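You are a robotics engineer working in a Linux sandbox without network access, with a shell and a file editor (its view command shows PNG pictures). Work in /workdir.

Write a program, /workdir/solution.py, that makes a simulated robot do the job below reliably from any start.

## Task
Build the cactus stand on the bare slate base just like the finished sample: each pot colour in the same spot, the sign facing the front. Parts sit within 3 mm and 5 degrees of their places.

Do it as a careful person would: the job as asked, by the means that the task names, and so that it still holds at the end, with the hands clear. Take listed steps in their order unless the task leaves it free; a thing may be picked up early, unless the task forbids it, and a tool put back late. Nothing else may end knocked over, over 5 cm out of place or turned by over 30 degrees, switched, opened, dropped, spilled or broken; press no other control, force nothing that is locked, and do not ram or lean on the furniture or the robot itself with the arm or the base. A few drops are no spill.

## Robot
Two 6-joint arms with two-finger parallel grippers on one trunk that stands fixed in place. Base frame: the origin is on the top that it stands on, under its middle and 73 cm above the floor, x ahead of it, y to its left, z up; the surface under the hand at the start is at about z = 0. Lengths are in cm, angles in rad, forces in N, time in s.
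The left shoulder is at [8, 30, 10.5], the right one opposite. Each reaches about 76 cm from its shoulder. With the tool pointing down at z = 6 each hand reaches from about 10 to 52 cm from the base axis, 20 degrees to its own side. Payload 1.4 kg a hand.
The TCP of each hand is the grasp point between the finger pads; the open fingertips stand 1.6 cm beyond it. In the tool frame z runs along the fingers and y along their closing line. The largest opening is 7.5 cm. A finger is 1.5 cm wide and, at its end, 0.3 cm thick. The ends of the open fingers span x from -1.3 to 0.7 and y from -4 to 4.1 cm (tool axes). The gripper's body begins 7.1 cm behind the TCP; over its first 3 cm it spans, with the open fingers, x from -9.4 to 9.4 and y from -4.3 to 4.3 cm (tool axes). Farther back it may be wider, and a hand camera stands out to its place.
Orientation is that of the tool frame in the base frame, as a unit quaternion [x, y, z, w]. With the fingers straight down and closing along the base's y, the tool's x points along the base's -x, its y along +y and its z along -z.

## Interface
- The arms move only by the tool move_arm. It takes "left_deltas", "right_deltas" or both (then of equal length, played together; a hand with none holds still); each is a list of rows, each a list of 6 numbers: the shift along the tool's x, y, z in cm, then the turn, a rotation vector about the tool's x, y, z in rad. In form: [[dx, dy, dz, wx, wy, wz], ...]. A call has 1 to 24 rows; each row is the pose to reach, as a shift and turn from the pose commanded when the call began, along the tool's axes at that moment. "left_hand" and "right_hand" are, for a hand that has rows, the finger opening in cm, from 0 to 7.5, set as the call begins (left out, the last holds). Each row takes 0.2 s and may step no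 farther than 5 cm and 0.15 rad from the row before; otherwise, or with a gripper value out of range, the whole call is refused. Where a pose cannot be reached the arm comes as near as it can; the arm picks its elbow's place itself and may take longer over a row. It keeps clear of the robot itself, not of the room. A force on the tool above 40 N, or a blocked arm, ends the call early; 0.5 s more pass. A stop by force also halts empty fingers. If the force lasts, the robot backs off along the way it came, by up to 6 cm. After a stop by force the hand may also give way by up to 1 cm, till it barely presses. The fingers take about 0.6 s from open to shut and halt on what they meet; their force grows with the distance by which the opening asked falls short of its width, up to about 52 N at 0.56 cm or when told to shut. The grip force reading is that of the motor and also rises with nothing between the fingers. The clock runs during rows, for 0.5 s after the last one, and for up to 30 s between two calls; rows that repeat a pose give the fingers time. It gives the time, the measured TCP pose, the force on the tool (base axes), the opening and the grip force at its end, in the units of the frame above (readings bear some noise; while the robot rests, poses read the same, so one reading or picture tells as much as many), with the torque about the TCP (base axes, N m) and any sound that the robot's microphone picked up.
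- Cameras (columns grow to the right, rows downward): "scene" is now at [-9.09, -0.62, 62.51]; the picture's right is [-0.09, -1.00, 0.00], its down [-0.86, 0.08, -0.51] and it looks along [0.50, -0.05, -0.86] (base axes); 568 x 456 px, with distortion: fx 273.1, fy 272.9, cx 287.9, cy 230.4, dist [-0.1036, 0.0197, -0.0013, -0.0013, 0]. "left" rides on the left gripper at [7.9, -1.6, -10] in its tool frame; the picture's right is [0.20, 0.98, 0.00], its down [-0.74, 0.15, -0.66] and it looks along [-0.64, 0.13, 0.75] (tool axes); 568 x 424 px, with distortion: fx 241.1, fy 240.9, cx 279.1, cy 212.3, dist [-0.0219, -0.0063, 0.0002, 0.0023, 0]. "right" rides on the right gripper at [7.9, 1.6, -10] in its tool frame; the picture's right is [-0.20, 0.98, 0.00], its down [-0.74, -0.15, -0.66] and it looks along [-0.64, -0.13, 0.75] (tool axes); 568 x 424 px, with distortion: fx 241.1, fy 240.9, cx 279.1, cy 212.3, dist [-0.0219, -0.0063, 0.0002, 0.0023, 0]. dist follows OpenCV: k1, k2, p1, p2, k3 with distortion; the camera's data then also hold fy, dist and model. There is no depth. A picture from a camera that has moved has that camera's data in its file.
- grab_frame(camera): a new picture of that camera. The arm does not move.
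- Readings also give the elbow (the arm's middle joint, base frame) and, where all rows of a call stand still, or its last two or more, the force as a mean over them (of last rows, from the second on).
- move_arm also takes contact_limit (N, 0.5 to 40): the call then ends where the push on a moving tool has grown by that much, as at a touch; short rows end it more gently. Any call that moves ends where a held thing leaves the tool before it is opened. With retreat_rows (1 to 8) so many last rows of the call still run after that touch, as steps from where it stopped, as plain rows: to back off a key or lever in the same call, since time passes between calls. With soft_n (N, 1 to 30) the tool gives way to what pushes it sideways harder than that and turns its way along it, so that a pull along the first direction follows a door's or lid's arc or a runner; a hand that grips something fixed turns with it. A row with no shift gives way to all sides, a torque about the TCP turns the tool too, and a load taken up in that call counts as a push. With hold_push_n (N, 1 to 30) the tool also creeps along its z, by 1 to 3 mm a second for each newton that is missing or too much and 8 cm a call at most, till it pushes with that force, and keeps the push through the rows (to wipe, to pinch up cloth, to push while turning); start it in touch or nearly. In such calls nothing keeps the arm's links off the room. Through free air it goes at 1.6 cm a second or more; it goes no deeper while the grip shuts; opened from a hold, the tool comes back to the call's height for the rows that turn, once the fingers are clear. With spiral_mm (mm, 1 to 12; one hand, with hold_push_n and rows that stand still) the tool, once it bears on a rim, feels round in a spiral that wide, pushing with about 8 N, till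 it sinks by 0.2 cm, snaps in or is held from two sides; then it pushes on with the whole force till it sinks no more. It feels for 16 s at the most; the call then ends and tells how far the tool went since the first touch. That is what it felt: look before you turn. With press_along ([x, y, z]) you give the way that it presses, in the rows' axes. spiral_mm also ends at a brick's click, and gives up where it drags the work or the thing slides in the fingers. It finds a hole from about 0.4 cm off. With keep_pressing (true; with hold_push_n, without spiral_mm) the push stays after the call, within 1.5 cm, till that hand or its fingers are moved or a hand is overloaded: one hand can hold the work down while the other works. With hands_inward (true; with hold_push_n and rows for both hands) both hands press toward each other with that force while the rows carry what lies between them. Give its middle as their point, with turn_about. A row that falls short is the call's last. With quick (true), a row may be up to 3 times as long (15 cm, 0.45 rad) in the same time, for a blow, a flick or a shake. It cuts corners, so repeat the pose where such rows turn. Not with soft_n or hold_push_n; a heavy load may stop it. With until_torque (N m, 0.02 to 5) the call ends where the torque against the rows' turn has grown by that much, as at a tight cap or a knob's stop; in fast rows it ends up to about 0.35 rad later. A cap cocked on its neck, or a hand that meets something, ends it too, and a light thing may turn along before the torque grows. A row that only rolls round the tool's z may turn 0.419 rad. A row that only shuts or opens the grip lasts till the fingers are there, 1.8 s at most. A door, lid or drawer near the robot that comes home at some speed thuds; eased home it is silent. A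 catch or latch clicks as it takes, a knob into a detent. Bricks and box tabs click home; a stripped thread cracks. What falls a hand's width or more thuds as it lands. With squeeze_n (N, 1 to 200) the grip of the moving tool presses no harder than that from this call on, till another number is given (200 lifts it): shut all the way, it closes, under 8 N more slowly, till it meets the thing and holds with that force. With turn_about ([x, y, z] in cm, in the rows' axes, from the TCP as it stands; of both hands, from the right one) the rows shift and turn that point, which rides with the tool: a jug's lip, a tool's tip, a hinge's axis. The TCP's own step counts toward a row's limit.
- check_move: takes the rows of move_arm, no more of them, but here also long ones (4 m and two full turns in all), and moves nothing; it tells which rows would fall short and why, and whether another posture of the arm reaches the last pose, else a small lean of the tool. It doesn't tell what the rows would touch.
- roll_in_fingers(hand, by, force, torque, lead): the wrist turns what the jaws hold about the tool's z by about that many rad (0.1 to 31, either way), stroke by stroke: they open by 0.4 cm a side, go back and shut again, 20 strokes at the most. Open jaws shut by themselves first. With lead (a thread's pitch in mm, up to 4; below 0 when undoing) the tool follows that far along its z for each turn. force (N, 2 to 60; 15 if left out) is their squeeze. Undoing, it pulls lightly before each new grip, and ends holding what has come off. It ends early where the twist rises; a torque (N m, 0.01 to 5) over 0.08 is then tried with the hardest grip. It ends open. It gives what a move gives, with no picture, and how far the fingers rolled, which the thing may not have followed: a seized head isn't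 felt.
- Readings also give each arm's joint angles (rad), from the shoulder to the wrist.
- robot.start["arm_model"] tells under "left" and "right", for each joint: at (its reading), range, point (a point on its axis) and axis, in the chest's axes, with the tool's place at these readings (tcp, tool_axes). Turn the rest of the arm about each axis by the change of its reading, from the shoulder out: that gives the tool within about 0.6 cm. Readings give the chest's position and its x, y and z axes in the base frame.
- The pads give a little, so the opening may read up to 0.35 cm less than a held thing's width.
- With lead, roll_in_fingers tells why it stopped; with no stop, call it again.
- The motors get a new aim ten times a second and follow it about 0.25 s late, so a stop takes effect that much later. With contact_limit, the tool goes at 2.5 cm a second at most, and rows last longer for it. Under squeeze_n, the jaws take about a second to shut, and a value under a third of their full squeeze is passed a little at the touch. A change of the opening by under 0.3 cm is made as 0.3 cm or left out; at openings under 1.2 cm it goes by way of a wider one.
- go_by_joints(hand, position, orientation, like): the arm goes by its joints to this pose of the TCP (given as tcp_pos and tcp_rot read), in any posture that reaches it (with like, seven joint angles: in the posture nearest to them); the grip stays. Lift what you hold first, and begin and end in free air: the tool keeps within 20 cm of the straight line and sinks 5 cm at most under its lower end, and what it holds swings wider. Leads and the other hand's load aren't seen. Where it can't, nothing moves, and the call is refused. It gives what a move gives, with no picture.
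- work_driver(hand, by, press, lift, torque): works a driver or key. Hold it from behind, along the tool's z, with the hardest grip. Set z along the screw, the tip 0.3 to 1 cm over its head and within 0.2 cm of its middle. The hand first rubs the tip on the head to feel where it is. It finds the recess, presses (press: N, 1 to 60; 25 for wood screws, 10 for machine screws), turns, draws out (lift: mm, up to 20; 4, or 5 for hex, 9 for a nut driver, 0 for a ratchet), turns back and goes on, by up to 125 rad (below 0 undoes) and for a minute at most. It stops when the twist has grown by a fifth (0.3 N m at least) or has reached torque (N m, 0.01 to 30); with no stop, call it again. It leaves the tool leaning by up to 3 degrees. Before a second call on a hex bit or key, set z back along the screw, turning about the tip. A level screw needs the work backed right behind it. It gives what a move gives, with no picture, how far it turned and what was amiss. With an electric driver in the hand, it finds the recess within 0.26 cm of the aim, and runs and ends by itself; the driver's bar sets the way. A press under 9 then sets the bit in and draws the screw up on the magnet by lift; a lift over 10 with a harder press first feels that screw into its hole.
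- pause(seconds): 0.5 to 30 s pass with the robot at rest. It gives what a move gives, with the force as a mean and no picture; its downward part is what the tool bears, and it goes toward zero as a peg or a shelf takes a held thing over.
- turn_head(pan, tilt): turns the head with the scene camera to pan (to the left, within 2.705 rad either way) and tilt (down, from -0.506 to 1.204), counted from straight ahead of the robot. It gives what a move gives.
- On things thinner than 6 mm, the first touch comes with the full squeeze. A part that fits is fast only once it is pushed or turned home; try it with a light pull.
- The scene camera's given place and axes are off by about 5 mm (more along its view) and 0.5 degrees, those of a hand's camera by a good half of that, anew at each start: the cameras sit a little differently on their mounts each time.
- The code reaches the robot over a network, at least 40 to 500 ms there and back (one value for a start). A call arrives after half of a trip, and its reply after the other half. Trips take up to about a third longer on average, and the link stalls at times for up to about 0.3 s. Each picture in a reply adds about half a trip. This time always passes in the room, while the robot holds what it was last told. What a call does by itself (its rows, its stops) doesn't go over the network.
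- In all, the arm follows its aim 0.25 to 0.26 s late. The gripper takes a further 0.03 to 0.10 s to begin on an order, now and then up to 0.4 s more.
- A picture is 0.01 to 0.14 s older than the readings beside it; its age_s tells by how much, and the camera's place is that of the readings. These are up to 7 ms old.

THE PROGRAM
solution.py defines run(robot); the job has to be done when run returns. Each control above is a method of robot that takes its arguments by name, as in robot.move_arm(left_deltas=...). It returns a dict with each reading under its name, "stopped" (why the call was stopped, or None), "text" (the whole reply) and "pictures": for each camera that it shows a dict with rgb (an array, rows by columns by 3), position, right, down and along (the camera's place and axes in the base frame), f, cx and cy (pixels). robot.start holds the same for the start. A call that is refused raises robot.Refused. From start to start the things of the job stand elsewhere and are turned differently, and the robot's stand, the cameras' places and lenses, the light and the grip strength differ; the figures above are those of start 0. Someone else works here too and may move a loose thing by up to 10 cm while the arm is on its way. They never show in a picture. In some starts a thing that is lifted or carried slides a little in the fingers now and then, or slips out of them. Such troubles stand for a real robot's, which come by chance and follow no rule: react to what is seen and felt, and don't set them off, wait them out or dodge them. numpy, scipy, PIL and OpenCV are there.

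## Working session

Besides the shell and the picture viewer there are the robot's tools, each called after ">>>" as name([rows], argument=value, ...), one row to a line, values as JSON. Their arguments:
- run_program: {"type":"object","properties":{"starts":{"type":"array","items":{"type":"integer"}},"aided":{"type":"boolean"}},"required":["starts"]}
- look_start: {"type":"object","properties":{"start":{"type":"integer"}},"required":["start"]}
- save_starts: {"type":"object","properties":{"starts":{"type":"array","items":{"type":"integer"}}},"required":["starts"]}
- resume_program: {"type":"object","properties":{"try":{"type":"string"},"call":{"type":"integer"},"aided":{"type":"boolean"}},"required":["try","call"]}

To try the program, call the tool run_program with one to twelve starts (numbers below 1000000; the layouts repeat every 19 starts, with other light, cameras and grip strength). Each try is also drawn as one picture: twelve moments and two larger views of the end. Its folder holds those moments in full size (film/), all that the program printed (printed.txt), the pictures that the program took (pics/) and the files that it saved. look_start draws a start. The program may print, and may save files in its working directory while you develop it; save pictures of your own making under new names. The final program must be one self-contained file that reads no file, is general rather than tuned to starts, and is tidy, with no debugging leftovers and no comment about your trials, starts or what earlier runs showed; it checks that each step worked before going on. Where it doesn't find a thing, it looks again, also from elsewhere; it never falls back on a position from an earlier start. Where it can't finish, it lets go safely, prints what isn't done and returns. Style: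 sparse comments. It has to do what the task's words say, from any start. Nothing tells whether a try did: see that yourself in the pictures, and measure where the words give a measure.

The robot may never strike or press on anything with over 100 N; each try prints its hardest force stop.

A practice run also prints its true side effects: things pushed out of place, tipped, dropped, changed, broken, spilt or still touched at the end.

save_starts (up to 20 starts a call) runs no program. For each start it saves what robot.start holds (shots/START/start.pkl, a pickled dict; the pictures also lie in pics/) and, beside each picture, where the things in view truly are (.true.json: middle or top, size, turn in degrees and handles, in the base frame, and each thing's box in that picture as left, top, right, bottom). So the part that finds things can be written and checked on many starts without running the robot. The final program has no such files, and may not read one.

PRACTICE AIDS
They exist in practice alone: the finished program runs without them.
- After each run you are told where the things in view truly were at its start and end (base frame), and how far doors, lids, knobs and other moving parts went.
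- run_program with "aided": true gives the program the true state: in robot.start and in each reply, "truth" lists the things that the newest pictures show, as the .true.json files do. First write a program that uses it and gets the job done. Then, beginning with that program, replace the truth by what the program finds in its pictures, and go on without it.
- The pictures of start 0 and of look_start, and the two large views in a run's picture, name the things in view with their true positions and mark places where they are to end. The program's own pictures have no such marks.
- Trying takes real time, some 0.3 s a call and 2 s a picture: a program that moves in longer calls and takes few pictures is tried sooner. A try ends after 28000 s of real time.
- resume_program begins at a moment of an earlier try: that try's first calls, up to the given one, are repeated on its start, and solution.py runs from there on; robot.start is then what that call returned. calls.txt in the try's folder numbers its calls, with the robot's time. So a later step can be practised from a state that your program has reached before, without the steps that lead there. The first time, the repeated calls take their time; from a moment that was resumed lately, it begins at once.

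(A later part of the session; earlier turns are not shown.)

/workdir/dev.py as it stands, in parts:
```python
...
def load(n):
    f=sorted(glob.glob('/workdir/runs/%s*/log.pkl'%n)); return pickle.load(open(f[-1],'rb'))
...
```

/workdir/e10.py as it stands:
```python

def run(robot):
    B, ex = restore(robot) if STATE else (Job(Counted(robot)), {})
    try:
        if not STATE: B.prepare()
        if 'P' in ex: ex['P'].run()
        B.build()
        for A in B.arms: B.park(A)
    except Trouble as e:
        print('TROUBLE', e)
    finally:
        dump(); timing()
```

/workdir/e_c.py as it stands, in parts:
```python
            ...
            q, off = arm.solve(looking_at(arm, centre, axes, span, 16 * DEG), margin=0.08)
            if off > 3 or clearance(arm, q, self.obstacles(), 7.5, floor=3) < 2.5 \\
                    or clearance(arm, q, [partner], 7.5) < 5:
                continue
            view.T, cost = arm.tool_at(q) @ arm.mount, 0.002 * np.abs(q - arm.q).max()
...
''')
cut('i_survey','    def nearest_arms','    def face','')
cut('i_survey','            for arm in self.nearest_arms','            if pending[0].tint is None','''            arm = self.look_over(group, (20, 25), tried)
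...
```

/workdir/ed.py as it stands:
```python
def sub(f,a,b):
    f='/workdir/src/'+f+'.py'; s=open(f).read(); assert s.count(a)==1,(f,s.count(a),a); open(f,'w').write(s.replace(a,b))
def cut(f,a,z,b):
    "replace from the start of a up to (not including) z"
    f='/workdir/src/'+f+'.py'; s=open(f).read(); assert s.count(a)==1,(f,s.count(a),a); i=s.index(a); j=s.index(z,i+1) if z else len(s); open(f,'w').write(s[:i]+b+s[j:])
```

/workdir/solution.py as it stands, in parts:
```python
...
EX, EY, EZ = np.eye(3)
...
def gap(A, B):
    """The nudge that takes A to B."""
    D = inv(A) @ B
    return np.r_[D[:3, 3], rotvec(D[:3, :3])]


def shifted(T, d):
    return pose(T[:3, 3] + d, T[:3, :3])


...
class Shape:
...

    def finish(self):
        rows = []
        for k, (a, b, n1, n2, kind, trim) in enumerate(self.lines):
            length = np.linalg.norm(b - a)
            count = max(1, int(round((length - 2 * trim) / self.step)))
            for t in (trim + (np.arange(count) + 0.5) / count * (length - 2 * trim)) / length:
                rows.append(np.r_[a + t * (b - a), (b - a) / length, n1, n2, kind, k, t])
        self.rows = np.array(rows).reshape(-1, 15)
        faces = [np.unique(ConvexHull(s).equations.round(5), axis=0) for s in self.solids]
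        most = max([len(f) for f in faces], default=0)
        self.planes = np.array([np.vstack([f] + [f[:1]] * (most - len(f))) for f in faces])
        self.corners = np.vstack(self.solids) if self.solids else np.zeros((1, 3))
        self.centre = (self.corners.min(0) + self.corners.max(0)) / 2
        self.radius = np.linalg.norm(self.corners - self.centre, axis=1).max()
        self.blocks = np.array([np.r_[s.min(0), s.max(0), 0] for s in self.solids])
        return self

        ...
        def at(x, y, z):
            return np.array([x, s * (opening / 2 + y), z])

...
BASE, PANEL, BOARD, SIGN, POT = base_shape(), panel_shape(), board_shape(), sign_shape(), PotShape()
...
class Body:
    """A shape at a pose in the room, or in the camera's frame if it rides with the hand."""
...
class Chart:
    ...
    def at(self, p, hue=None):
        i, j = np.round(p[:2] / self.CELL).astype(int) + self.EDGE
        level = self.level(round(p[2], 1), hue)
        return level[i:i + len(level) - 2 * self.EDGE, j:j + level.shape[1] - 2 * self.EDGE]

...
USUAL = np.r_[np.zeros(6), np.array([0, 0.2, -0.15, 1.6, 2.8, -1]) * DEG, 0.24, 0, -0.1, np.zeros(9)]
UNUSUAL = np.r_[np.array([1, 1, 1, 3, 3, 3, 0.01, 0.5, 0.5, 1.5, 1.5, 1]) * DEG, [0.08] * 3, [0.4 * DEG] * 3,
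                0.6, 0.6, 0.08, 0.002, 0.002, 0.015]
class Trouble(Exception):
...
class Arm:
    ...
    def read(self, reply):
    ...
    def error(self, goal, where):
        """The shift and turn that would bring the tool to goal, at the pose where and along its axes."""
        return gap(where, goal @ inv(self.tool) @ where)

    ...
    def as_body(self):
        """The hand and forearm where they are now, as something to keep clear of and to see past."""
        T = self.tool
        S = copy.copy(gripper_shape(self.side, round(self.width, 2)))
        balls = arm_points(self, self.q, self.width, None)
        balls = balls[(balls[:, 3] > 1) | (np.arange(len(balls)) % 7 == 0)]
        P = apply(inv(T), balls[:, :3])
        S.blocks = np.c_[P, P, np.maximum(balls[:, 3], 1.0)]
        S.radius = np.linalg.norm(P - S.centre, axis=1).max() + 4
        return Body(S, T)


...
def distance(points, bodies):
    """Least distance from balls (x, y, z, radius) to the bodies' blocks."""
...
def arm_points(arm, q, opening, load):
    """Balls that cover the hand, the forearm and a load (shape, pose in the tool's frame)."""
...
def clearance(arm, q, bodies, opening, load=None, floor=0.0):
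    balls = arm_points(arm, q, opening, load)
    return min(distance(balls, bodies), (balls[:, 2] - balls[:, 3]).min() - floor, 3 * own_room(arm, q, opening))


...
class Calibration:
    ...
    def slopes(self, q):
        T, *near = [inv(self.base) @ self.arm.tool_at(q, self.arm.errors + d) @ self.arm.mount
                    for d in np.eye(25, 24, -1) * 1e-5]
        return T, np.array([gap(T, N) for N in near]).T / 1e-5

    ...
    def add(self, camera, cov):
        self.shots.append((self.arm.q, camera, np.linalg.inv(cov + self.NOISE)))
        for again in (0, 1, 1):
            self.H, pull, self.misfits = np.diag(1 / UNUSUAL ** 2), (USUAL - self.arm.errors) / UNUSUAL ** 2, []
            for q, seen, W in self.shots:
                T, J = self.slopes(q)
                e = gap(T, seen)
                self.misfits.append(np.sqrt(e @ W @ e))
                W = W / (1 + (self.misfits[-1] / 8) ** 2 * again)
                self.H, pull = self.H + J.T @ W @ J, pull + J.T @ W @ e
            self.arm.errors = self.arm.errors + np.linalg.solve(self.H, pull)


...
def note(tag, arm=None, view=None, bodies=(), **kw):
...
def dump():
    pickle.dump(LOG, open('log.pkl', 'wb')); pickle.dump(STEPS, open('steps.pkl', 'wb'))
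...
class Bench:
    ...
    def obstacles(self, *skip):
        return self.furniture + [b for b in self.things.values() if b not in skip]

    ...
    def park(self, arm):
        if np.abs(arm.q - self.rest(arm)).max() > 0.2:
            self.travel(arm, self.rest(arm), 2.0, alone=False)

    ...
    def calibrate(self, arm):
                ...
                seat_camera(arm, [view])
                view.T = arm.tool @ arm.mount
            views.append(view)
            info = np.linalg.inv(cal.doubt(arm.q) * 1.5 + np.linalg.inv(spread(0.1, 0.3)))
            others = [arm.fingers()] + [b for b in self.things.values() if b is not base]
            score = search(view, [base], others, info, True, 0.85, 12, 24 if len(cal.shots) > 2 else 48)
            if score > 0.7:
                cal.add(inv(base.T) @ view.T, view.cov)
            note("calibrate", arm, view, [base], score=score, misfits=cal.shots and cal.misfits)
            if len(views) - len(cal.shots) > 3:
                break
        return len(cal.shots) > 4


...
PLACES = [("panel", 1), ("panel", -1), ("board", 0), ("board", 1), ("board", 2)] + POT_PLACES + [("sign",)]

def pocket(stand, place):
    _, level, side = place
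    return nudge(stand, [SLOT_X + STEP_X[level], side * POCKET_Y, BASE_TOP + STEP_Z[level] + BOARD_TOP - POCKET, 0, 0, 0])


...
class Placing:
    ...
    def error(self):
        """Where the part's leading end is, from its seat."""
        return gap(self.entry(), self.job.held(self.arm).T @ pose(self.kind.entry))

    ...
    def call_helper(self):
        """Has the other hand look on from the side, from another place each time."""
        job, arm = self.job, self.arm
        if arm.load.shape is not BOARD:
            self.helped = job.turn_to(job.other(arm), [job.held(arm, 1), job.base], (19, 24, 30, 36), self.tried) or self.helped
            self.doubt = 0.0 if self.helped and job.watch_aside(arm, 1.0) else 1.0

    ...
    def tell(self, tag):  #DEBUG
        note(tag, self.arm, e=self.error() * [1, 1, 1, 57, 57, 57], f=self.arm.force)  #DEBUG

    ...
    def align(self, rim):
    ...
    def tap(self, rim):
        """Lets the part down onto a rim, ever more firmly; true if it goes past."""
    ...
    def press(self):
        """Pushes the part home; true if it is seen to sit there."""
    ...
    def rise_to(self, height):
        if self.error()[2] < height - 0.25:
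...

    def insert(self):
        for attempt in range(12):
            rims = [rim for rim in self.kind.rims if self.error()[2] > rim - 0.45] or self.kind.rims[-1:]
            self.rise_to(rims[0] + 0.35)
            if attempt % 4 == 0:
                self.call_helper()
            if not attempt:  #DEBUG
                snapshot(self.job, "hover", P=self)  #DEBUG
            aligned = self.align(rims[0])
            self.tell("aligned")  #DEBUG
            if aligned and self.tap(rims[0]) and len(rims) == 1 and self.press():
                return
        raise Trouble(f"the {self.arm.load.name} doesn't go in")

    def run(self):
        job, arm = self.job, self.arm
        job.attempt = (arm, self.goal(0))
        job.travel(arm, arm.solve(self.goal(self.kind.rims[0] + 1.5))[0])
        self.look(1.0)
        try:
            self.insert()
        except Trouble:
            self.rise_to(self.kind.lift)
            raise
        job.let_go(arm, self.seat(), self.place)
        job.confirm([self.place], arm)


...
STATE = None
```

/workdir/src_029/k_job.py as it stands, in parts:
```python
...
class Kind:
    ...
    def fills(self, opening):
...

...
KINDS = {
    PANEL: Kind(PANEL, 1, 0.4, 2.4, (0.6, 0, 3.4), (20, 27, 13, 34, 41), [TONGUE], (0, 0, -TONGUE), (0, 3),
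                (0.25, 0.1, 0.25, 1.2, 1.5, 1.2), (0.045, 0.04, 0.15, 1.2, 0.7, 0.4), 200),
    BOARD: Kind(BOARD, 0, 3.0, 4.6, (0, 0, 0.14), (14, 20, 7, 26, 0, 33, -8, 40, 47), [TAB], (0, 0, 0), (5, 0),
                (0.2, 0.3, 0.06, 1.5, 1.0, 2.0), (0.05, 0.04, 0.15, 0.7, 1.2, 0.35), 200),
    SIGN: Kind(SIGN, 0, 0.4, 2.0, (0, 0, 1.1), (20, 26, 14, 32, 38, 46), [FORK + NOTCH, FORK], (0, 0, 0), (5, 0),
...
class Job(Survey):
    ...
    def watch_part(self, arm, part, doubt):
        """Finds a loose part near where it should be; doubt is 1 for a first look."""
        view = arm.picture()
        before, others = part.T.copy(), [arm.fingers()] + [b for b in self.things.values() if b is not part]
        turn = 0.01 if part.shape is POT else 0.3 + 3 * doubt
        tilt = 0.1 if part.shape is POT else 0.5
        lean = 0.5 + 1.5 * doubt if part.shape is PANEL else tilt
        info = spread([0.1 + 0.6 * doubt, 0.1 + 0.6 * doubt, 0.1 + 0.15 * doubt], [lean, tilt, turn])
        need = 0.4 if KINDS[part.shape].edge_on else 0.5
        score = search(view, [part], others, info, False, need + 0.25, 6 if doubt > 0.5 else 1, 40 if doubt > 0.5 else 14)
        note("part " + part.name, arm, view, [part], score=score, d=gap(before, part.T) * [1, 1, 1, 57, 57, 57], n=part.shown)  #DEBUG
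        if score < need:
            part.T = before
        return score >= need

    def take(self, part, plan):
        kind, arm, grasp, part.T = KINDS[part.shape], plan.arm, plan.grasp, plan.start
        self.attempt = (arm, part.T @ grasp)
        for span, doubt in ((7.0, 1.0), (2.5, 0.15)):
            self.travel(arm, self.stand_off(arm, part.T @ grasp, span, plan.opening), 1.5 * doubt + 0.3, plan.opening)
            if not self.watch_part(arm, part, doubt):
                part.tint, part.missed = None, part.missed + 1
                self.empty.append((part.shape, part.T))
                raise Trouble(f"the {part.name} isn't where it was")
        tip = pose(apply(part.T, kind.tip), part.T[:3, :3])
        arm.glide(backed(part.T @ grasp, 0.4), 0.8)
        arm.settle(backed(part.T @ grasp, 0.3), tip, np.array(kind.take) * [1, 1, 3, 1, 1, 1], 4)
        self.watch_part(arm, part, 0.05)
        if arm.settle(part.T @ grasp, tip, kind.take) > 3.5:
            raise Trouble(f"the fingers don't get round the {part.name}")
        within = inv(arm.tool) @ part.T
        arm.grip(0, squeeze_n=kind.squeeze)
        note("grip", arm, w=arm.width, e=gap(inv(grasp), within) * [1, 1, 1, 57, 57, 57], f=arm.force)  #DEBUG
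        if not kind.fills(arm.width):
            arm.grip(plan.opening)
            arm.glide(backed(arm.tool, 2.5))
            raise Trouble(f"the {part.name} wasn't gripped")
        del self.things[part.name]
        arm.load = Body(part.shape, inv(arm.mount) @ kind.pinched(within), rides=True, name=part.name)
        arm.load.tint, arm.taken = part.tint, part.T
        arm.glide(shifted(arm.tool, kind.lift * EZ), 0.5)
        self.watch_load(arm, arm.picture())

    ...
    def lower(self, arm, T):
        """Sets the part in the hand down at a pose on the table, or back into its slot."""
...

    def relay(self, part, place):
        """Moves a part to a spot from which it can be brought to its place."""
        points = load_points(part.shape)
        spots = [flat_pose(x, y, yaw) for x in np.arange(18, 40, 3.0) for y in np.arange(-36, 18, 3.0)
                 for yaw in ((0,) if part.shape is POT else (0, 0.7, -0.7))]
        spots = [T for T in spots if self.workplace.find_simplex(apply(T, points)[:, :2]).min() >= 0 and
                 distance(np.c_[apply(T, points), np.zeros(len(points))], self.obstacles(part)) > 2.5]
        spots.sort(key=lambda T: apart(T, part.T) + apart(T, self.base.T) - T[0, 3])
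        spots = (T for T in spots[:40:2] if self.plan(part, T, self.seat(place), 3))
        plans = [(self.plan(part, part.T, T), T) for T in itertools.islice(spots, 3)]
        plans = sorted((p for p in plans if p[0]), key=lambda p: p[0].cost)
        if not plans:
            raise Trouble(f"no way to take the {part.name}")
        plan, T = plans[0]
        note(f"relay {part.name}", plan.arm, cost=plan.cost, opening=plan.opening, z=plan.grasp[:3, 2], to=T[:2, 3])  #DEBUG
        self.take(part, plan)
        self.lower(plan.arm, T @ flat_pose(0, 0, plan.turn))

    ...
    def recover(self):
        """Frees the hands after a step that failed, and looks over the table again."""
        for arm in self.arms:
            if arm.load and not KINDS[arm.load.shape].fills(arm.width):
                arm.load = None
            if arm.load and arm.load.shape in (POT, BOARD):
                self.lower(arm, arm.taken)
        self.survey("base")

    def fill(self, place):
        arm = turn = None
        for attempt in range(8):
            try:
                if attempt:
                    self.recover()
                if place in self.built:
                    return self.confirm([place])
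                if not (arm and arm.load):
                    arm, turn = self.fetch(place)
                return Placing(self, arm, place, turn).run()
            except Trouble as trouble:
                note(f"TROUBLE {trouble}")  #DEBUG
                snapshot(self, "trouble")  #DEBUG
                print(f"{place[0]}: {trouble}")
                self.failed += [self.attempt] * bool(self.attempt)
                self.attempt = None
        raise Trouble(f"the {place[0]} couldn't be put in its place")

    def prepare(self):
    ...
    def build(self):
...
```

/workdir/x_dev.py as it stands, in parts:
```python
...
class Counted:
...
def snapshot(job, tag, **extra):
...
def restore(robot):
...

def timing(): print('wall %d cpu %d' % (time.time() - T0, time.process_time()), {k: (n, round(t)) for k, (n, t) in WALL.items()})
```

View /workdir/tmp/a.png

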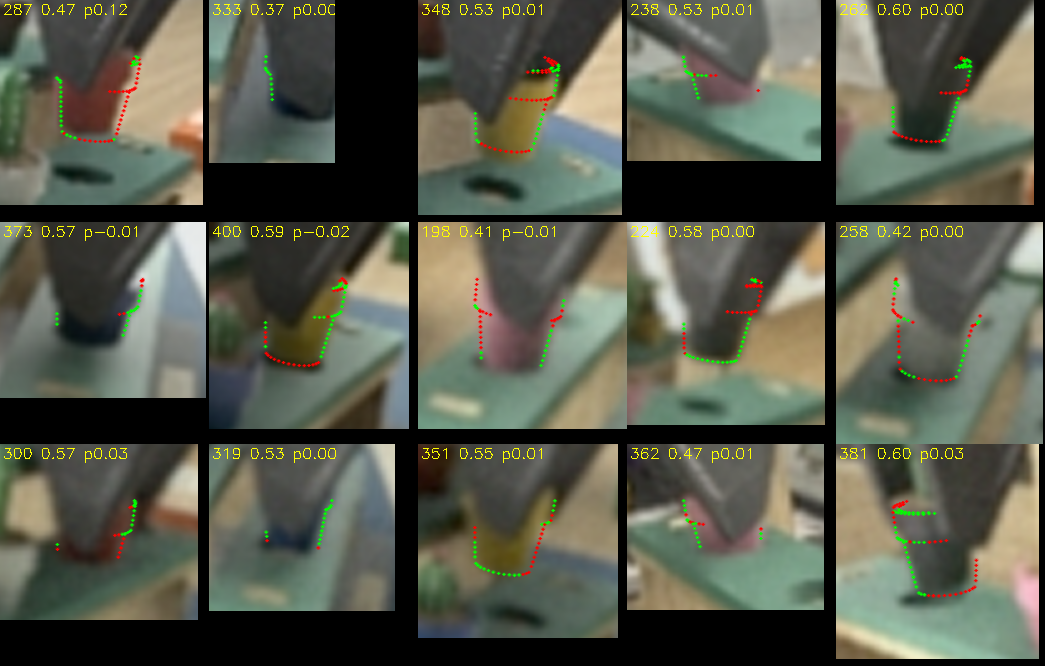

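```bash
cd /workdir && cat > e_d.py <<'E'
from ed import *
cut('j_place','    def insert(self):','    def run(self)','''    def insert(self):
        rims = self.kind.rims
        for attempt in range(12):
            self.rise_to(rims[0] + 0.35)
            if attempt % 4 == 0:
                self.call_helper()
            if not attempt:  #DEBUG
                snapshot(self.job, "hover", P=self)  #DEBUG
            aligned = self.align(rims[0])
            self.tell("aligned")  #DEBUG
            past = aligned and self.tap(rims[0])
            if past and len(rims) > 1:
                rims = rims[1:]
            elif past and self.press():
                return
            else:
                rims = [rim for rim in self.kind.rims if self.error()[2] > rim - 0.45] or self.kind.rims[-1:]
        raise Trouble(f"the {self.arm.load.name} doesn't go in")

''')
sub('d_arm','''        S.blocks = np.c_[P, P, np.maximum(balls[:, 3], 1.0)]
        S.radius = np.linalg.norm(P - S.centre, axis=1).max() + 4''','''        S.blocks = np.c_[P, P, np.maximum(balls[:, 3], 1.0) + 2.5]
        S.radius = np.linalg.norm(P - S.centre, axis=1).max() + 6.5''')
sub('h_bench','''            if off > 3 or clearance(arm, q, self.obstacles(), 7.5, floor=3) < 2.5 \\
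                    or clearance(arm, q, [partner], 7.5) < 5:
''','''            if off > 3 or clearance(arm, q, self.obstacles(), 7.5, floor=3) < 2.5 or \\
                    distance(arm_points(arm, q, 7.5, None), [partner, Body(partner.shape, shifted(partner.T, -2.5 * EZ))]) < 3.5:
''')
sub('k_job','arm.load.tint, arm.taken = part.tint, part.T','arm.load.tint, arm.taken = part.tint, (part.T, arm.load.T)')
sub('k_job','''    def relay(self''','''    def put_back(self, arm):
        origin, within = arm.taken
        if KINDS[arm.load.shape].edge_on:
            arm.load.T = within
        self.lower(arm, origin)

    def relay(self''')
sub('k_job','''            if arm.load and arm.load.shape in (POT, BOARD):
                self.lower(arm, arm.taken)''','''            if arm.load and not KINDS[arm.load.shape].edge_on:
                self.put_back(arm)''')
open('/workdir/src/k_job.py','a').write('''
    def finish(self):
        """Puts back what is still held, parks the arms and tells what isn't done."""
        for arm in sorted(self.arms, key=lambda arm: not arm.load) * 3:
            with contextlib.suppress(Trouble, self.robot.Refused):
                if arm.load and KINDS[arm.load.shape].fills(arm.width):
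                    self.put_back(arm)
                self.park(arm)
        missing = [describe(place) for place in PLACES if place not in self.built]
        print(f"Not done: {', '.join(missing)}." if missing else "The stand is built.")
''')
sub('i_survey','''def pocket(stand''','''def describe(place):
    what, *at = place
    level = [("low", "middle", "top")[at[0]]] if what in ("board", "pot") else []
    side = ["left" if at[-1] > 0 else "right"] if what in ("panel", "pot") else []
    return " ".join(level + side + [what])


def pocket(stand''')
sub('k_job','''print(f"{place[0]}: {trouble}")''','''print(f"{describe(place)}: {trouble}")''')
sub('k_job','''raise Trouble(f"the {place[0]} couldn't be put in its place")''','''raise Trouble(f"the {describe(place)} couldn't be put in its place")''')
sub('k_job','''            except Trouble as trouble:
                note(f"TROUBLE''','''            except (Trouble, self.robot.Refused) as trouble:
                note(f"TROUBLE''')
sub('h_bench','''misfits=cal.shots and cal.misfits)''',''')  #DEBUG''')
cut('f_calib','''            self.H, pull, self.misfits''','''                self.H, pull = self.H +''','''            self.H, pull = np.diag(1 / UNUSUAL ** 2), (USUAL - self.arm.errors) / UNUSUAL ** 2
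            for q, seen, W in self.shots:
                T, J = self.slopes(q)
                e = gap(T, seen)
                W = W / (1 + again * (e @ W @ e) / 64)
''')
open('/workdir/z_run.py','w').write('''

def run(robot):
    job = Job(robot)
    try:
        job.prepare()
        job.build()
    except (Trouble, robot.Refused) as trouble:
        print(f"Giving up: {trouble}")
    job.finish()
''')
open('/workdir/e10.py','w').write('''

def run(robot):
    B, ex = restore(robot) if STATE else (Job(Counted(robot)), {})
    try:
        try:
            if not STATE: B.prepare()
            if 'P' in ex: ex['P'].run()
            B.build()
        except (Trouble, robot.Refused) as e:
            print('Giving up:', e)
        B.finish()
    finally:
        dump(); timing()
''')
open('/workdir/fin.py','w').write('''import glob,re,sys,py_compile
s=''.join(open(f).read() for f in sorted(glob.glob('/workdir/src/[a-z]_*.py')))+open('/workdir/z_run.py').read()
s=re.sub(r'\\n\\n#DEBUG>.*?#<DEBUG\\n','',s,flags=re.S)
s=''.join(l for l in s.splitlines(True) if '#DEBUG' not in l)
s=re.sub(r'\\n\\n\\n(?=    )','\\n\\n',s)
out=sys.argv[1] if len(sys.argv)>1 else '/workdir/solution.py'
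open(out,'w').write(s); py_compile.compile(out,doraise=True)
''')
E
python e_d.py && python fin.py tmp/final.py && wc -l tmp/final.py && grep -n "note(\|snapshot\|STEPS" tmp/final.py; python -m pyflakes tmp/final.py 2>&1 | head; python mk.py x_dev.py e10.py
```

```text
2058 tmp/final.py
python3.13: No module named pyflakes
```

>>> run_program(starts=[96,101,102,104,105,107,110,111])

```text
start 96: the program ran to its end; ended at 902 s after 799 calls; force stops 0; side effects: none; picture: runs/030_start96/film.png
truly, at the start (base frame, cm): bare slate base middle [27.7, -10.4, 0.8], turned -101.0 degrees; stepped side panel middle [44.8, 9.5, 7.2], turned -90.0 degrees; stepped side panel middle [44.8, 4.5, 7.2], turned -90.0 degrees; plant shelf board middle [12.4, 6.2, 0.4], turned 10.0 degrees; plant shelf board middle [24.4, 11.6, 0.4], turned -76.0 degrees; plant shelf board middle [31.7, 10.4, 0.4], turned -97.0 degrees; red-potted cactus middle [20.8, -22.6, 1.5], turned 57.0 degrees; pink-potted cactus middle [16.3, -24.0, 2.3], turned -92.0 degrees; yellow-potted cactus middle [32.7, -24.0, 1.7], turned -102.0 degrees; blue-potted cactus middle [20.7, -31.4, 1.5], turned -52.0 degrees; black-potted cactus middle [41.2, -21.0, 2.3], turned -38.0 degrees; white-potted cactus middle [40.2, -31.6, 2.0], turned 68.0 degrees; little shop sign middle [41.5, -7.5, 1.7], turned -90.0 degrees; white eaves frame middle [42.3, 25.5, 0.4], turned -90.0 degrees; gold finial middle [41.6, 35.5, 1.3], turned 90.0 degrees; glazed roof middle [27.3, 26.0, 3.2], turned -90.0 degrees
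truly, at the end (base frame, cm): bare slate base middle [27.7, -10.4, 0.8], turned -101.0 degrees; stepped side panel middle [29.4, -4.8, 7.5], turned -101.0 degrees; stepped side panel middle [27.2, -16.2, 7.5], turned -101.0 degrees; plant shelf board middle [24.4, -9.8, 4.0], turned 79.0 degrees; plant shelf board middle [30.8, -10.9, 8.8], turned -101.0 degrees; plant shelf board middle [27.6, -10.4, 6.4], turned -101.0 degrees; red-potted cactus middle [27.2, -12.7, 7.8], turned 67.0 degrees; pink-potted cactus middle [31.3, -8.6, 11.0], turned -43.0 degrees; yellow-potted cactus middle [23.9, -12.1, 5.6], turned -126.0 degrees; blue-potted cactus middle [24.9, -7.4, 5.4], turned -118.0 degrees; black-potted cactus middle [30.4, -13.3, 11.0], turned -64.0 degrees; white-potted cactus middle [28.0, -8.0, 8.3], turned 60.0 degrees; little shop sign middle [33.0, -11.4, 13.6], turned -101.0 degrees; green cactus kit middle [24.3, -43.0, 0.9], turned -88.0 degrees; orange crate kit middle [32.3, -43.0, 0.9], turned -88.0 degrees; brick plinth middle [29.5, 42.0, 1.0], turned -90.0 degrees
truly, parts that move: brown mailer left lid wing turns from 90 (shut) to 0 (open) degrees: 0 at the start, 0 to 0 on the way, 0 at the end; brown mailer left inner wall turns from 90 (shut) to 0 (open) degrees: 0 at the start, 0 to 0 on the way, 0 at the end
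The stand is built.
wall 2137 cpu 207 {'go_by_joints': (2, 3), 'check_move': (169, 217), 'move_arm': (422, 1257), 'turn_head': (3, 5), 'grab_frame': (203, 442)}

start 101: the program ran to its end; ended at 462 s after 330 calls; force stops 0; side effects: none; picture: runs/030_start101/film.png
truly, at the start (base frame, cm): bare slate base middle [31.0, -8.4, 0.8], turned -99.0 degrees; stepped side panel middle [44.8, 9.5, 7.2], turned -90.0 degrees; stepped side panel middle [44.8, 4.5, 7.2], turned -90.0 degrees; plant shelf board middle [10.2, 7.8, 0.4], turned -8.0 degrees; plant shelf board middle [13.6, -8.8, 0.4], turned 74.0 degrees; plant shelf board middle [44.0, 14.5, 0.4], turned -175.0 degrees; red-potted cactus middle [24.6, -23.5, 1.5], turned -107.0 degrees; pink-potted cactus middle [20.6, -14.9, 2.3], turned -171.0 degrees; yellow-potted cactus middle [29.7, -25.5, 1.7], turned -73.0 degrees; blue-potted cactus middle [17.0, -20.4, 1.5], turned -39.0 degrees; black-potted cactus middle [34.9, -23.7, 2.3], turned -44.0 degrees; white-potted cactus middle [28.3, -33.4, 2.0], turned -27.0 degrees; little shop sign middle [41.5, -7.5, 1.7], turned -90.0 degrees; white eaves frame middle [42.3, 25.5, 0.4], turned -90.0 degrees; finished sample stand middle [45.7, -34.4, 7.5], turned -102.0 degrees; gold finial middle [41.6, 35.5, 1.3], turned 90.0 degrees
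truly, at the end (base frame, cm): bare slate base middle [31.0, -8.4, 0.8], turned -99.0 degrees; stepped side panel middle [32.6, -2.7, 7.5], turned -99.0 degrees; stepped side panel middle [30.7, -14.2, 7.5], turned -99.0 degrees; plant shelf board middle [27.7, -7.8, 4.0], turned 81.0 degrees; plant shelf board middle [30.9, -8.4, 6.4], turned 81.0 degrees; plant shelf board middle [44.0, 14.5, 0.4], turned -175.0 degrees; red-potted cactus middle [24.6, -23.5, 1.5], turned -107.0 degrees; pink-potted cactus middle [20.6, -14.9, 2.3], turned -171.0 degrees; yellow-potted cactus middle [29.7, -25.5, 1.7], turned -73.0 degrees; blue-potted cactus middle [17.0, -20.4, 1.5], turned -39.0 degrees; black-potted cactus middle [34.9, -23.7, 2.3], turned -44.0 degrees; white-potted cactus middle [28.3, -33.4, 2.0], turned -27.0 degrees; little shop sign middle [41.5, -7.5, 1.7], turned -90.0 degrees; green cactus kit middle [24.3, -43.0, 0.9], turned -88.0 degrees; orange crate kit middle [32.3, -43.0, 0.9], turned -88.0 degrees; brick plinth middle [29.5, 42.0, 1.0], turned -90.0 degrees
truly, parts that move: brown mailer left lid wing turns from 90 (shut) to 0 (open) degrees: 0 at the start, 0 to 0 on the way, 0 at the end
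top board: no way to take the board 5
top board: no way to take the board 5
top board: no way to take the board 5
top board: no way to take the board 5
top board: no way to take the board 5
top board: no way to take the board 5
top board: no way to take the board 5
top board: no way to take the board 5
Giving up: the top board couldn't be put in its place
Not done: top board, top left pot, top right pot, middle left pot, middle right pot, low left pot, low right pot, sign.
wall 1002 cpu 108 {'go_by_joints': (2, 2), 'check_move': (71, 102), 'move_arm': (165, 532), 'turn_head': (10, 55), 'grab_frame': (82, 194)}

start 102: the program ran to its end; ended at 464 s after 369 calls; force stops 0; side effects: none; picture: runs/030_start102/film.png
truly, at the start (base frame, cm): bare slate base middle [30.6, -9.1, 0.8], turned -85.0 degrees; stepped side panel middle [44.8, 9.5, 7.2], turned -90.0 degrees; stepped side panel middle [44.8, 4.5, 7.2], turned -90.0 degrees; plant shelf board middle [13.9, 6.2, 0.4], turned 106.0 degrees; plant shelf board middle [23.7, 12.3, 0.4], turned -72.0 degrees; plant shelf board middle [44.6, 14.5, 0.4], turned 11.0 degrees; red-potted cactus middle [13.9, -16.7, 1.5], turned -63.0 degrees; pink-potted cactus middle [17.9, -23.9, 2.3], turned -74.0 degrees; yellow-potted cactus middle [26.2, -26.3, 1.7], turned -76.0 degrees; blue-potted cactus middle [26.0, -32.1, 1.5], turned -62.0 degrees; black-potted cactus middle [40.1, -22.4, 2.3], turned -63.0 degrees; white-potted cactus middle [33.8, -22.2, 2.0], turned -79.0 degrees; little shop sign middle [41.5, -7.5, 1.7], turned -90.0 degrees; white eaves frame middle [42.3, 25.5, 0.4], turned -90.0 degrees; gold finial middle [41.6, 35.5, 1.3], turned 90.0 degrees; finished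 sample stand middle [48.6, -35.6, 7.5], turned -126.0 degrees
truly, at the end (base frame, cm): bare slate base middle [30.6, -9.0, 0.8], turned -85.0 degrees; stepped side panel middle [30.6, -3.2, 7.5], turned -85.0 degrees; stepped side panel middle [31.8, -14.8, 7.5], turned -85.0 degrees; plant shelf board middle [30.5, -9.0, 6.4], turned 96.0 degrees; plant shelf board middle [27.3, -9.4, 4.0], turned -84.0 degrees; plant shelf board middle [44.6, 14.5, 0.4], turned 11.0 degrees; red-potted cactus middle [13.9, -16.7, 1.5], turned -63.0 degrees; pink-potted cactus middle [17.9, -23.9, 2.3], turned -74.0 degrees; yellow-potted cactus middle [26.2, -26.3, 1.7], turned -76.0 degrees; blue-potted cactus middle [26.0, -32.1, 1.5], turned -62.0 degrees; black-potted cactus middle [40.1, -22.4, 2.3], turned -63.0 degrees; white-potted cactus middle [33.8, -22.2, 2.0], turned -79.0 degrees; little shop sign middle [41.5, -7.5, 1.7], turned -90.0 degrees; brick plinth middle [29.5, 42.0, 1.0], turned -90.0 degrees; green cactus kit middle [24.3, -43.0, 0.9], turned -88.0 degrees; brown mailer left lid wing middle [28.3, -60.5, 0.2], turned to 0.0 degrees (shut 90.0, open 0.0)
truly, parts that move: brown mailer left lid wing turns from 90 (shut) to 0 (open) degrees: 0 at the start, 0 to 0 on the way, 0 at the end; brown mailer left inner wall turns from 90 (shut) to 0 (open) degrees: 0 at the start, 0 to 0 on the way, 0 at the end; brown mailer left back ear turns from 90 (shut) to 0 (open) degrees: 0 at the start, 0 to 0 on the way, 0 at the end
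top board: no way to take the board 3
top board: no way to take the board 15
top board: no way to take the board 18
top board: no way to take the board 20
top board: no way to take the board 22
top board: no way to take the board 23
top board: no way to take the board 24
top board: no way to take the board 25
Giving up: the top board couldn't be put in its place
Not done: top board, top left pot, top right pot, middle left pot, middle right pot, low left pot, low right pot, sign.
wall 1038 cpu 110 {'go_by_joints': (2, 2), 'check_move': (78, 102), 'move_arm': (188, 562), 'turn_head': (11, 52), 'grab_frame': (90, 204)}

start 104: the program ran to its end; ended at 737 s after 603 calls; force stops 1, the hardest at 40 N; side effects: cs shelf2 is still touched; picture: runs/030_start104/film.png
truly, at the start (base frame, cm): bare slate base middle [29.5, -7.9, 0.8], turned -81.0 degrees; stepped side panel middle [44.8, 9.5, 7.2], turned -90.0 degrees; stepped side panel middle [44.8, 4.5, 7.2], turned -90.0 degrees; plant shelf board middle [13.4, 10.2, 0.4], turned -111.0 degrees; plant shelf board middle [24.0, 11.1, 0.4], turned -63.0 degrees; plant shelf board middle [13.9, -14.9, 0.4], turned 146.0 degrees; red-potted cactus middle [20.0, -23.1, 1.5], turned 122.0 degrees; pink-potted cactus middle [19.5, -31.6, 2.3], turned -64.0 degrees; yellow-potted cactus middle [27.0, -19.3, 1.7], turned -56.0 degrees; blue-potted cactus middle [36.9, -27.8, 1.5], turned -81.0 degrees; black-potted cactus middle [35.9, -23.6, 2.3], turned -62.0 degrees; white-potted cactus middle [27.5, -34.5, 2.0], turned -29.0 degrees; little shop sign middle [41.5, -7.5, 1.7], turned -90.0 degrees; white eaves frame middle [42.3, 25.5, 0.4], turned -90.0 degrees; gold finial middle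 [41.6, 35.5, 1.3], turned 90.0 degrees; finished sample stand middle [49.2, -32.7, 7.5], turned -71.0 degrees
truly, at the end (base frame, cm): bare slate base middle [29.6, -8.1, 0.8], turned -81.0 degrees; stepped side panel middle [31.6, -8.1, 1.8], turned 125.0 degrees; stepped side panel middle [31.0, -13.8, 7.5], turned -81.0 degrees; plant shelf board middle [13.5, 10.3, 0.4], turned -109.0 degrees; plant shelf board middle [24.0, 11.1, 0.4], turned -63.0 degrees; plant shelf board middle [14.1, -14.7, 2.7], turned 142.0 degrees; red-potted cactus middle [20.0, -23.1, 1.5], turned 122.0 degrees; pink-potted cactus middle [19.5, -31.6, 2.3], turned -64.0 degrees; white-potted cactus middle [27.5, -34.5, 2.0], turned -29.0 degrees; little shop sign middle [41.5, -7.5, 1.7], turned -90.0 degrees; brick plinth middle [29.5, 42.0, 1.0], turned -90.0 degrees; teal-tubbed agave middle [41.3, 50.5, 2.3], turned -90.0 degrees; seedling trough middle [41.3, 42.3, 1.1], turned -90.0 degrees; purple-tubbed torch cactus middle [47.3, 50.5, 3.5], turned -90.0 degrees; green cactus kit middle [24.3, -43.0, 0.9], turned -88.0 degrees; little potting table middle [47.3, 42.3, 2.5], turned -90.0 degrees
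truly, parts that move: brown mailer left lid wing turns from 90 (shut) to 0 (open) degrees: 0 at the start, 0 to 0 on the way, 0 at the end
right panel: the right arm stopped: stopped in row 2 (right hand): the force on the tool passed its limit at 40 N (the readings are from after the stop); the commanded pose is now the measured one
low board: the stand isn't where it was
low board: the stand isn't where it was
low board: the right hand can't reach there
low board: the right hand can't reach there
low board: the right hand can't reach there
low board: the right hand can't reach there
low board: the right hand can't reach there
low board: the right hand can't reach there
Giving up: the low board couldn't be put in its place
Not done: low board, middle board, top board, top left pot, top right pot, middle left pot, middle right pot, low left pot, low right pot, sign.
wall 1697 cpu 97 {'go_by_joints': (3, 5), 'check_move': (94, 131), 'move_arm': (388, 1174), 'turn_head': (5, 8), 'grab_frame': (113, 276)}

start 105: the program ran to its end; ended at 1006 s after 737 calls; force stops 0; side effects: none; picture: runs/030_start105/film.png
truly, at the start (base frame, cm): bare slate base middle [29.6, -8.3, 0.8], turned -84.0 degrees; stepped side panel middle [44.8, 9.5, 7.2], turned -90.0 degrees; stepped side panel middle [44.8, 4.5, 7.2], turned -90.0 degrees; plant shelf board middle [10.5, -14.9, 0.4], turned 119.0 degrees; plant shelf board middle [13.8, -2.3, 0.4], turned -3.0 degrees; plant shelf board middle [24.1, 8.6, 0.4], turned 79.0 degrees; red-potted cactus middle [24.2, -22.6, 1.5], turned 85.0 degrees; pink-potted cactus middle [18.0, -17.5, 2.3], turned -78.0 degrees; yellow-potted cactus middle [29.2, -19.7, 1.7], turned -74.0 degrees; blue-potted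 cactus middle [32.5, -31.0, 1.5], turned -100.0 degrees; black-potted cactus middle [35.0, -20.9, 2.3], turned 148.0 degrees; white-potted cactus middle [24.7, -31.4, 2.0], turned -54.0 degrees; little shop sign middle [41.5, -7.5, 1.7], turned -90.0 degrees; white eaves frame middle [42.3, 25.5, 0.4], turned -90.0 degrees; gold finial middle [41.6, 35.5, 1.3], turned 90.0 degrees; finished sample stand middle [50.8, -32.8, 7.5], turned -122.0 degrees
truly, at the end (base frame, cm): bare slate base middle [29.6, -8.3, 0.8], turned -84.0 degrees; stepped side panel middle [29.7, -2.5, 7.5], turned -84.0 degrees; stepped side panel middle [30.8, -14.1, 7.5], turned -85.0 degrees; plant shelf board middle [26.3, -8.7, 4.0], turned 95.0 degrees; plant shelf board middle [32.7, -8.0, 8.8], turned -85.0 degrees; plant shelf board middle [29.5, -8.4, 6.4], turned 95.0 degrees; red-potted cactus middle [29.7, -10.8, 7.8], turned 103.0 degrees; pink-potted cactus middle [32.5, -5.7, 11.0], turned -90.0 degrees; yellow-potted cactus middle [26.6, -11.1, 5.6], turned -91.0 degrees; blue-potted cactus middle [26.1, -6.3, 5.4], turned -91.0 degrees; black-potted cactus middle [32.8, -10.4, 11.0], turned 139.0 degrees; white-potted cactus middle [29.3, -6.0, 8.3], turned -13.0 degrees; little shop sign middle [35.0, -7.8, 13.6], turned -85.0 degrees; green cactus kit middle [24.3, -43.0, 0.9], turned -88.0 degrees; brick plinth middle [29.5, 42.0, 1.0], turned -90.0 degrees; orange crate kit middle [32.3, -43.0, 0.9], turned -88.0 degrees
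truly, parts that move: brown mailer left inner wall turns from 90 (shut) to 0 (open) degrees: 0 at the start, 0 to 0 on the way, 0 at the end; brown mailer left lid wing turns from 90 (shut) to 0 (open) degrees: 0 at the start, 0 to 0 on the way, 0 at the end
sign: not seen in its place: sign
The stand is built.
wall 2196 cpu 182 {'go_by_joints': (2, 2), 'check_move': (169, 259), 'move_arm': (348, 1208), 'turn_head': (5, 11), 'grab_frame': (213, 528)}

start 107: the program ran to its end; ended at 809 s after 740 calls; force stops 0; side effects: none; picture: runs/030_start107/film.png
truly, at the start (base frame, cm): bare slate base middle [30.6, -10.1, 0.8], turned -91.0 degrees; stepped side panel middle [44.8, 9.5, 7.2], turned -90.0 degrees; stepped side panel middle [44.8, 4.5, 7.2], turned -90.0 degrees; plant shelf board middle [13.4, 0.7, 0.4], turned 24.0 degrees; plant shelf board middle [25.9, 11.3, 0.4], turned -75.0 degrees; plant shelf board middle [35.2, 6.8, 0.4], turned -85.0 degrees; red-potted cactus middle [10.8, -12.5, 1.5], turned -93.0 degrees; pink-potted cactus middle [16.9, -19.2, 2.3], turned -62.0 degrees; yellow-potted cactus middle [17.3, -11.0, 1.7], turned -79.0 degrees; blue-potted cactus middle [23.3, -31.5, 1.5], turned -80.0 degrees; black-potted cactus middle [42.0, -18.5, 2.3], turned -29.0 degrees; white-potted cactus middle [47.5, -17.4, 2.0], turned -74.0 degrees; little shop sign middle [41.5, -7.5, 1.7], turned -90.0 degrees; white eaves frame middle [42.3, 25.5, 0.4], turned -90.0 degrees; gold finial middle [41.6, 35.5, 1.3], turned 90.0 degrees; finished sample stand middle [48.3, -30.3, 7.5], turned -77.0 degrees
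truly, at the end (base frame, cm): bare slate base middle [30.7, -10.1, 0.8], turned -91.0 degrees; stepped side panel middle [31.3, -4.3, 7.5], turned -91.0 degrees; stepped side panel middle [31.1, -15.9, 7.5], turned -91.0 degrees; plant shelf board middle [30.4, -10.0, 6.4], turned 89.0 degrees; plant shelf board middle [33.7, -10.1, 8.8], turned -91.0 degrees; plant shelf board middle [27.3, -10.0, 4.0], turned -91.0 degrees; red-potted cactus middle [30.4, -12.4, 7.8], turned -136.0 degrees; pink-potted cactus middle [33.7, -7.7, 11.0], turned -76.0 degrees; yellow-potted cactus middle [27.2, -12.4, 5.6], turned -124.0 degrees; blue-potted cactus middle [27.2, -7.6, 5.4], turned -46.0 degrees; black-potted cactus middle [33.6, -12.5, 11.0], turned -80.0 degrees; white-potted cactus middle [30.4, -7.7, 8.3], turned -121.0 degrees; little shop sign middle [36.0, -10.2, 13.6], turned -91.0 degrees; green cactus kit middle [24.3, -43.0, 0.9], turned -88.0 degrees; orange crate kit middle [32.3, -43.0, 0.9], turned -88.0 degrees; brick plinth middle [29.5, 42.0, 1.0], turned -90.0 degrees
truly, parts that move: brown mailer left lid wing turns from 90 (shut) to 0 (open) degrees: 0 at the start, 0 to 0 on the way, 0 at the end; brown mailer left inner wall turns from 90 (shut) to 0 (open) degrees: 0 at the start, 0 to 0 on the way, 0 at the end
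middle left pot: the pot 9 isn't where it was
The stand is built.
wall 1884 cpu 150 {'go_by_joints': (2, 3), 'check_move': (167, 194), 'move_arm': (371, 1105), 'turn_head': (4, 6), 'grab_frame': (196, 419)}

start 110: the program ran to its end; ended at 813 s after 726 calls; force stops 0; side effects: none; picture: runs/030_start110/film.png
truly, at the start (base frame, cm): bare slate base middle [31.7, -9.1, 0.8], turned -89.0 degrees; stepped side panel middle [44.8, 9.5, 7.2], turned -90.0 degrees; stepped side panel middle [44.8, 4.5, 7.2], turned -90.0 degrees; plant shelf board middle [21.9, 11.8, 0.4], turned 106.0 degrees; plant shelf board middle [12.6, -12.1, 0.4], turned 159.0 degrees; plant shelf board middle [31.5, 7.2, 0.4], turned -85.0 degrees; red-potted cactus middle [19.1, -23.7, 1.5], turned 19.0 degrees; pink-potted cactus middle [12.3, -19.7, 2.3], turned -104.0 degrees; yellow-potted cactus middle [28.4, -20.5, 1.7], turned -92.0 degrees; blue-potted cactus middle [27.3, -28.2, 1.5], turned -44.0 degrees; black-potted cactus middle [34.0, -20.6, 2.3], turned -73.0 degrees; white-potted cactus middle [41.1, -22.2, 2.0], turned -162.0 degrees; little shop sign middle [41.5, -7.5, 1.7], turned -90.0 degrees; white eaves frame middle [42.3, 25.5, 0.4], turned -90.0 degrees; gold finial middle [41.6, 35.5, 1.3], turned 90.0 degrees; finished sample stand middle [49.8, -35.4, 7.5], turned -97.0 degrees
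truly, at the end (base frame, cm): bare slate base middle [31.7, -9.2, 0.8], turned -89.0 degrees; stepped side panel middle [32.2, -3.4, 7.5], turned -89.0 degrees; stepped side panel middle [32.3, -15.0, 7.5], turned -89.0 degrees; plant shelf board middle [31.5, -9.2, 6.4], turned 90.0 degrees; plant shelf board middle [34.7, -9.1, 8.8], turned 90.0 degrees; plant shelf board middle [28.3, -9.2, 4.0], turned -90.0 degrees; red-potted cactus middle [31.5, -11.6, 7.8], turned 69.0 degrees; pink-potted cactus middle [34.7, -6.7, 11.0], turned 55.0 degrees; yellow-potted cactus middle [28.3, -11.6, 5.6], turned -117.0 degrees; blue-potted cactus middle [28.3, -6.9, 5.4], turned -34.0 degrees; black-potted cactus middle [34.7, -11.6, 11.0], turned -137.0 degrees; white-potted cactus middle [31.5, -6.8, 8.3], turned -176.0 degrees; little shop sign middle [37.1, -9.1, 13.6], turned -90.0 degrees; green cactus kit middle [24.3, -43.0, 0.9], turned -88.0 degrees; orange crate kit middle [32.3, -43.0, 0.9], turned -88.0 degrees; brick plinth middle [29.5, 42.0, 1.0], turned -90.0 degrees
truly, parts that move: brown mailer left lid wing turns from 90 (shut) to 0 (open) degrees: 0 at the start, 0 to 0 on the way, 0 at the end
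right panel: the panel 2 isn't where it was
The stand is built.
wall 1901 cpu 144 {'go_by_joints': (2, 2), 'check_move': (171, 192), 'move_arm': (354, 1116), 'turn_head': (4, 6), 'grab_frame': (195, 436)}

start 111: the program ran to its end; ended at 881 s after 775 calls; force stops 0; side effects: none; picture: runs/030_start111/film.png
truly, at the start (base frame, cm): bare slate base middle [29.0, -16.0, 0.8], turned -99.0 degrees; stepped side panel middle [44.8, 4.5, 7.2], turned -90.0 degrees; stepped side panel middle [44.8, -0.5, 7.2], turned -90.0 degrees; plant shelf board middle [12.5, 2.6, 0.4], turned -66.0 degrees; plant shelf board middle [23.2, 4.3, 0.4], turned -98.0 degrees; plant shelf board middle [36.1, 4.4, 0.4], turned -90.0 degrees; red-potted cactus middle [13.4, -16.8, 1.5], turned -145.0 degrees; yellow-potted cactus middle [17.3, -23.2, 1.7], turned -51.0 degrees; blue-potted cactus middle [27.5, -33.9, 1.5], turned -74.0 degrees; black-potted cactus middle [33.3, -29.1, 2.3], turned -49.0 degrees; white-potted cactus middle [33.4, -33.6, 2.0], turned 132.0 degrees; little shop sign middle [41.5, -12.5, 1.7], turned -90.0 degrees; gold finial middle [41.6, 30.5, 1.3], turned 90.0 degrees; seedling trough middle [41.3, 37.3, 1.1], turned -90.0 degrees; little potting table middle [47.3, 37.3, 2.5], turned -90.0 degrees; white eaves frame middle [42.3, 20.5, 0.4], turned -90.0 degrees
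truly, at the end (base frame, cm): bare slate base middle [29.0, -16.0, 0.8], turned -99.0 degrees; stepped side panel middle [30.5, -10.3, 7.5], turned -99.0 degrees; stepped side panel middle [28.6, -21.8, 7.5], turned -99.0 degrees; plant shelf board middle [32.0, -16.5, 8.8], turned -99.0 degrees; plant shelf board middle [28.8, -16.0, 6.4], turned -99.0 degrees; plant shelf board middle [25.6, -15.5, 4.0], turned -99.0 degrees; red-potted cactus middle [28.4, -18.4, 7.8], turned -173.0 degrees; pink-potted cactus middle [32.3, -14.1, 11.0], turned -43.0 degrees; yellow-potted cactus middle [25.2, -17.8, 5.6], turned 176.0 degrees; blue-potted cactus middle [26.0, -13.1, 5.4], turned -57.0 degrees; black-potted cactus middle [31.5, -18.9, 11.0], turned -61.0 degrees; white-potted cactus middle [29.1, -13.6, 8.3], turned 129.0 degrees; little shop sign middle [34.3, -16.8, 13.6], turned -99.0 degrees; green cactus kit middle [24.3, -48.0, 0.9], turned -88.0 degrees; orange crate kit middle [32.3, -48.0, 0.9], turned -88.0 degrees; brick plinth middle [29.5, 37.0, 1.0], turned -90.0 degrees
truly, parts that move: brown mailer left back ear turns from 90 (shut) to 0 (open) degrees: 0 at the start, 0 to 0 on the way, 0 at the end; brown mailer left lid wing turns from 90 (shut) to 0 (open) degrees: 0 at the start, 0 to 0 on the way, 0 at the end; brown mailer left inner wall turns from 90 (shut) to 0 (open) degrees: 0 at the start, 0 to 0 on the way, 0 at the end
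The stand is built.
wall 2049 cpu 165 {'go_by_joints': (2, 2), 'check_move': (180, 217), 'move_arm': (371, 1150), 'turn_head': (3, 6), 'grab_frame': (219, 503)}
```

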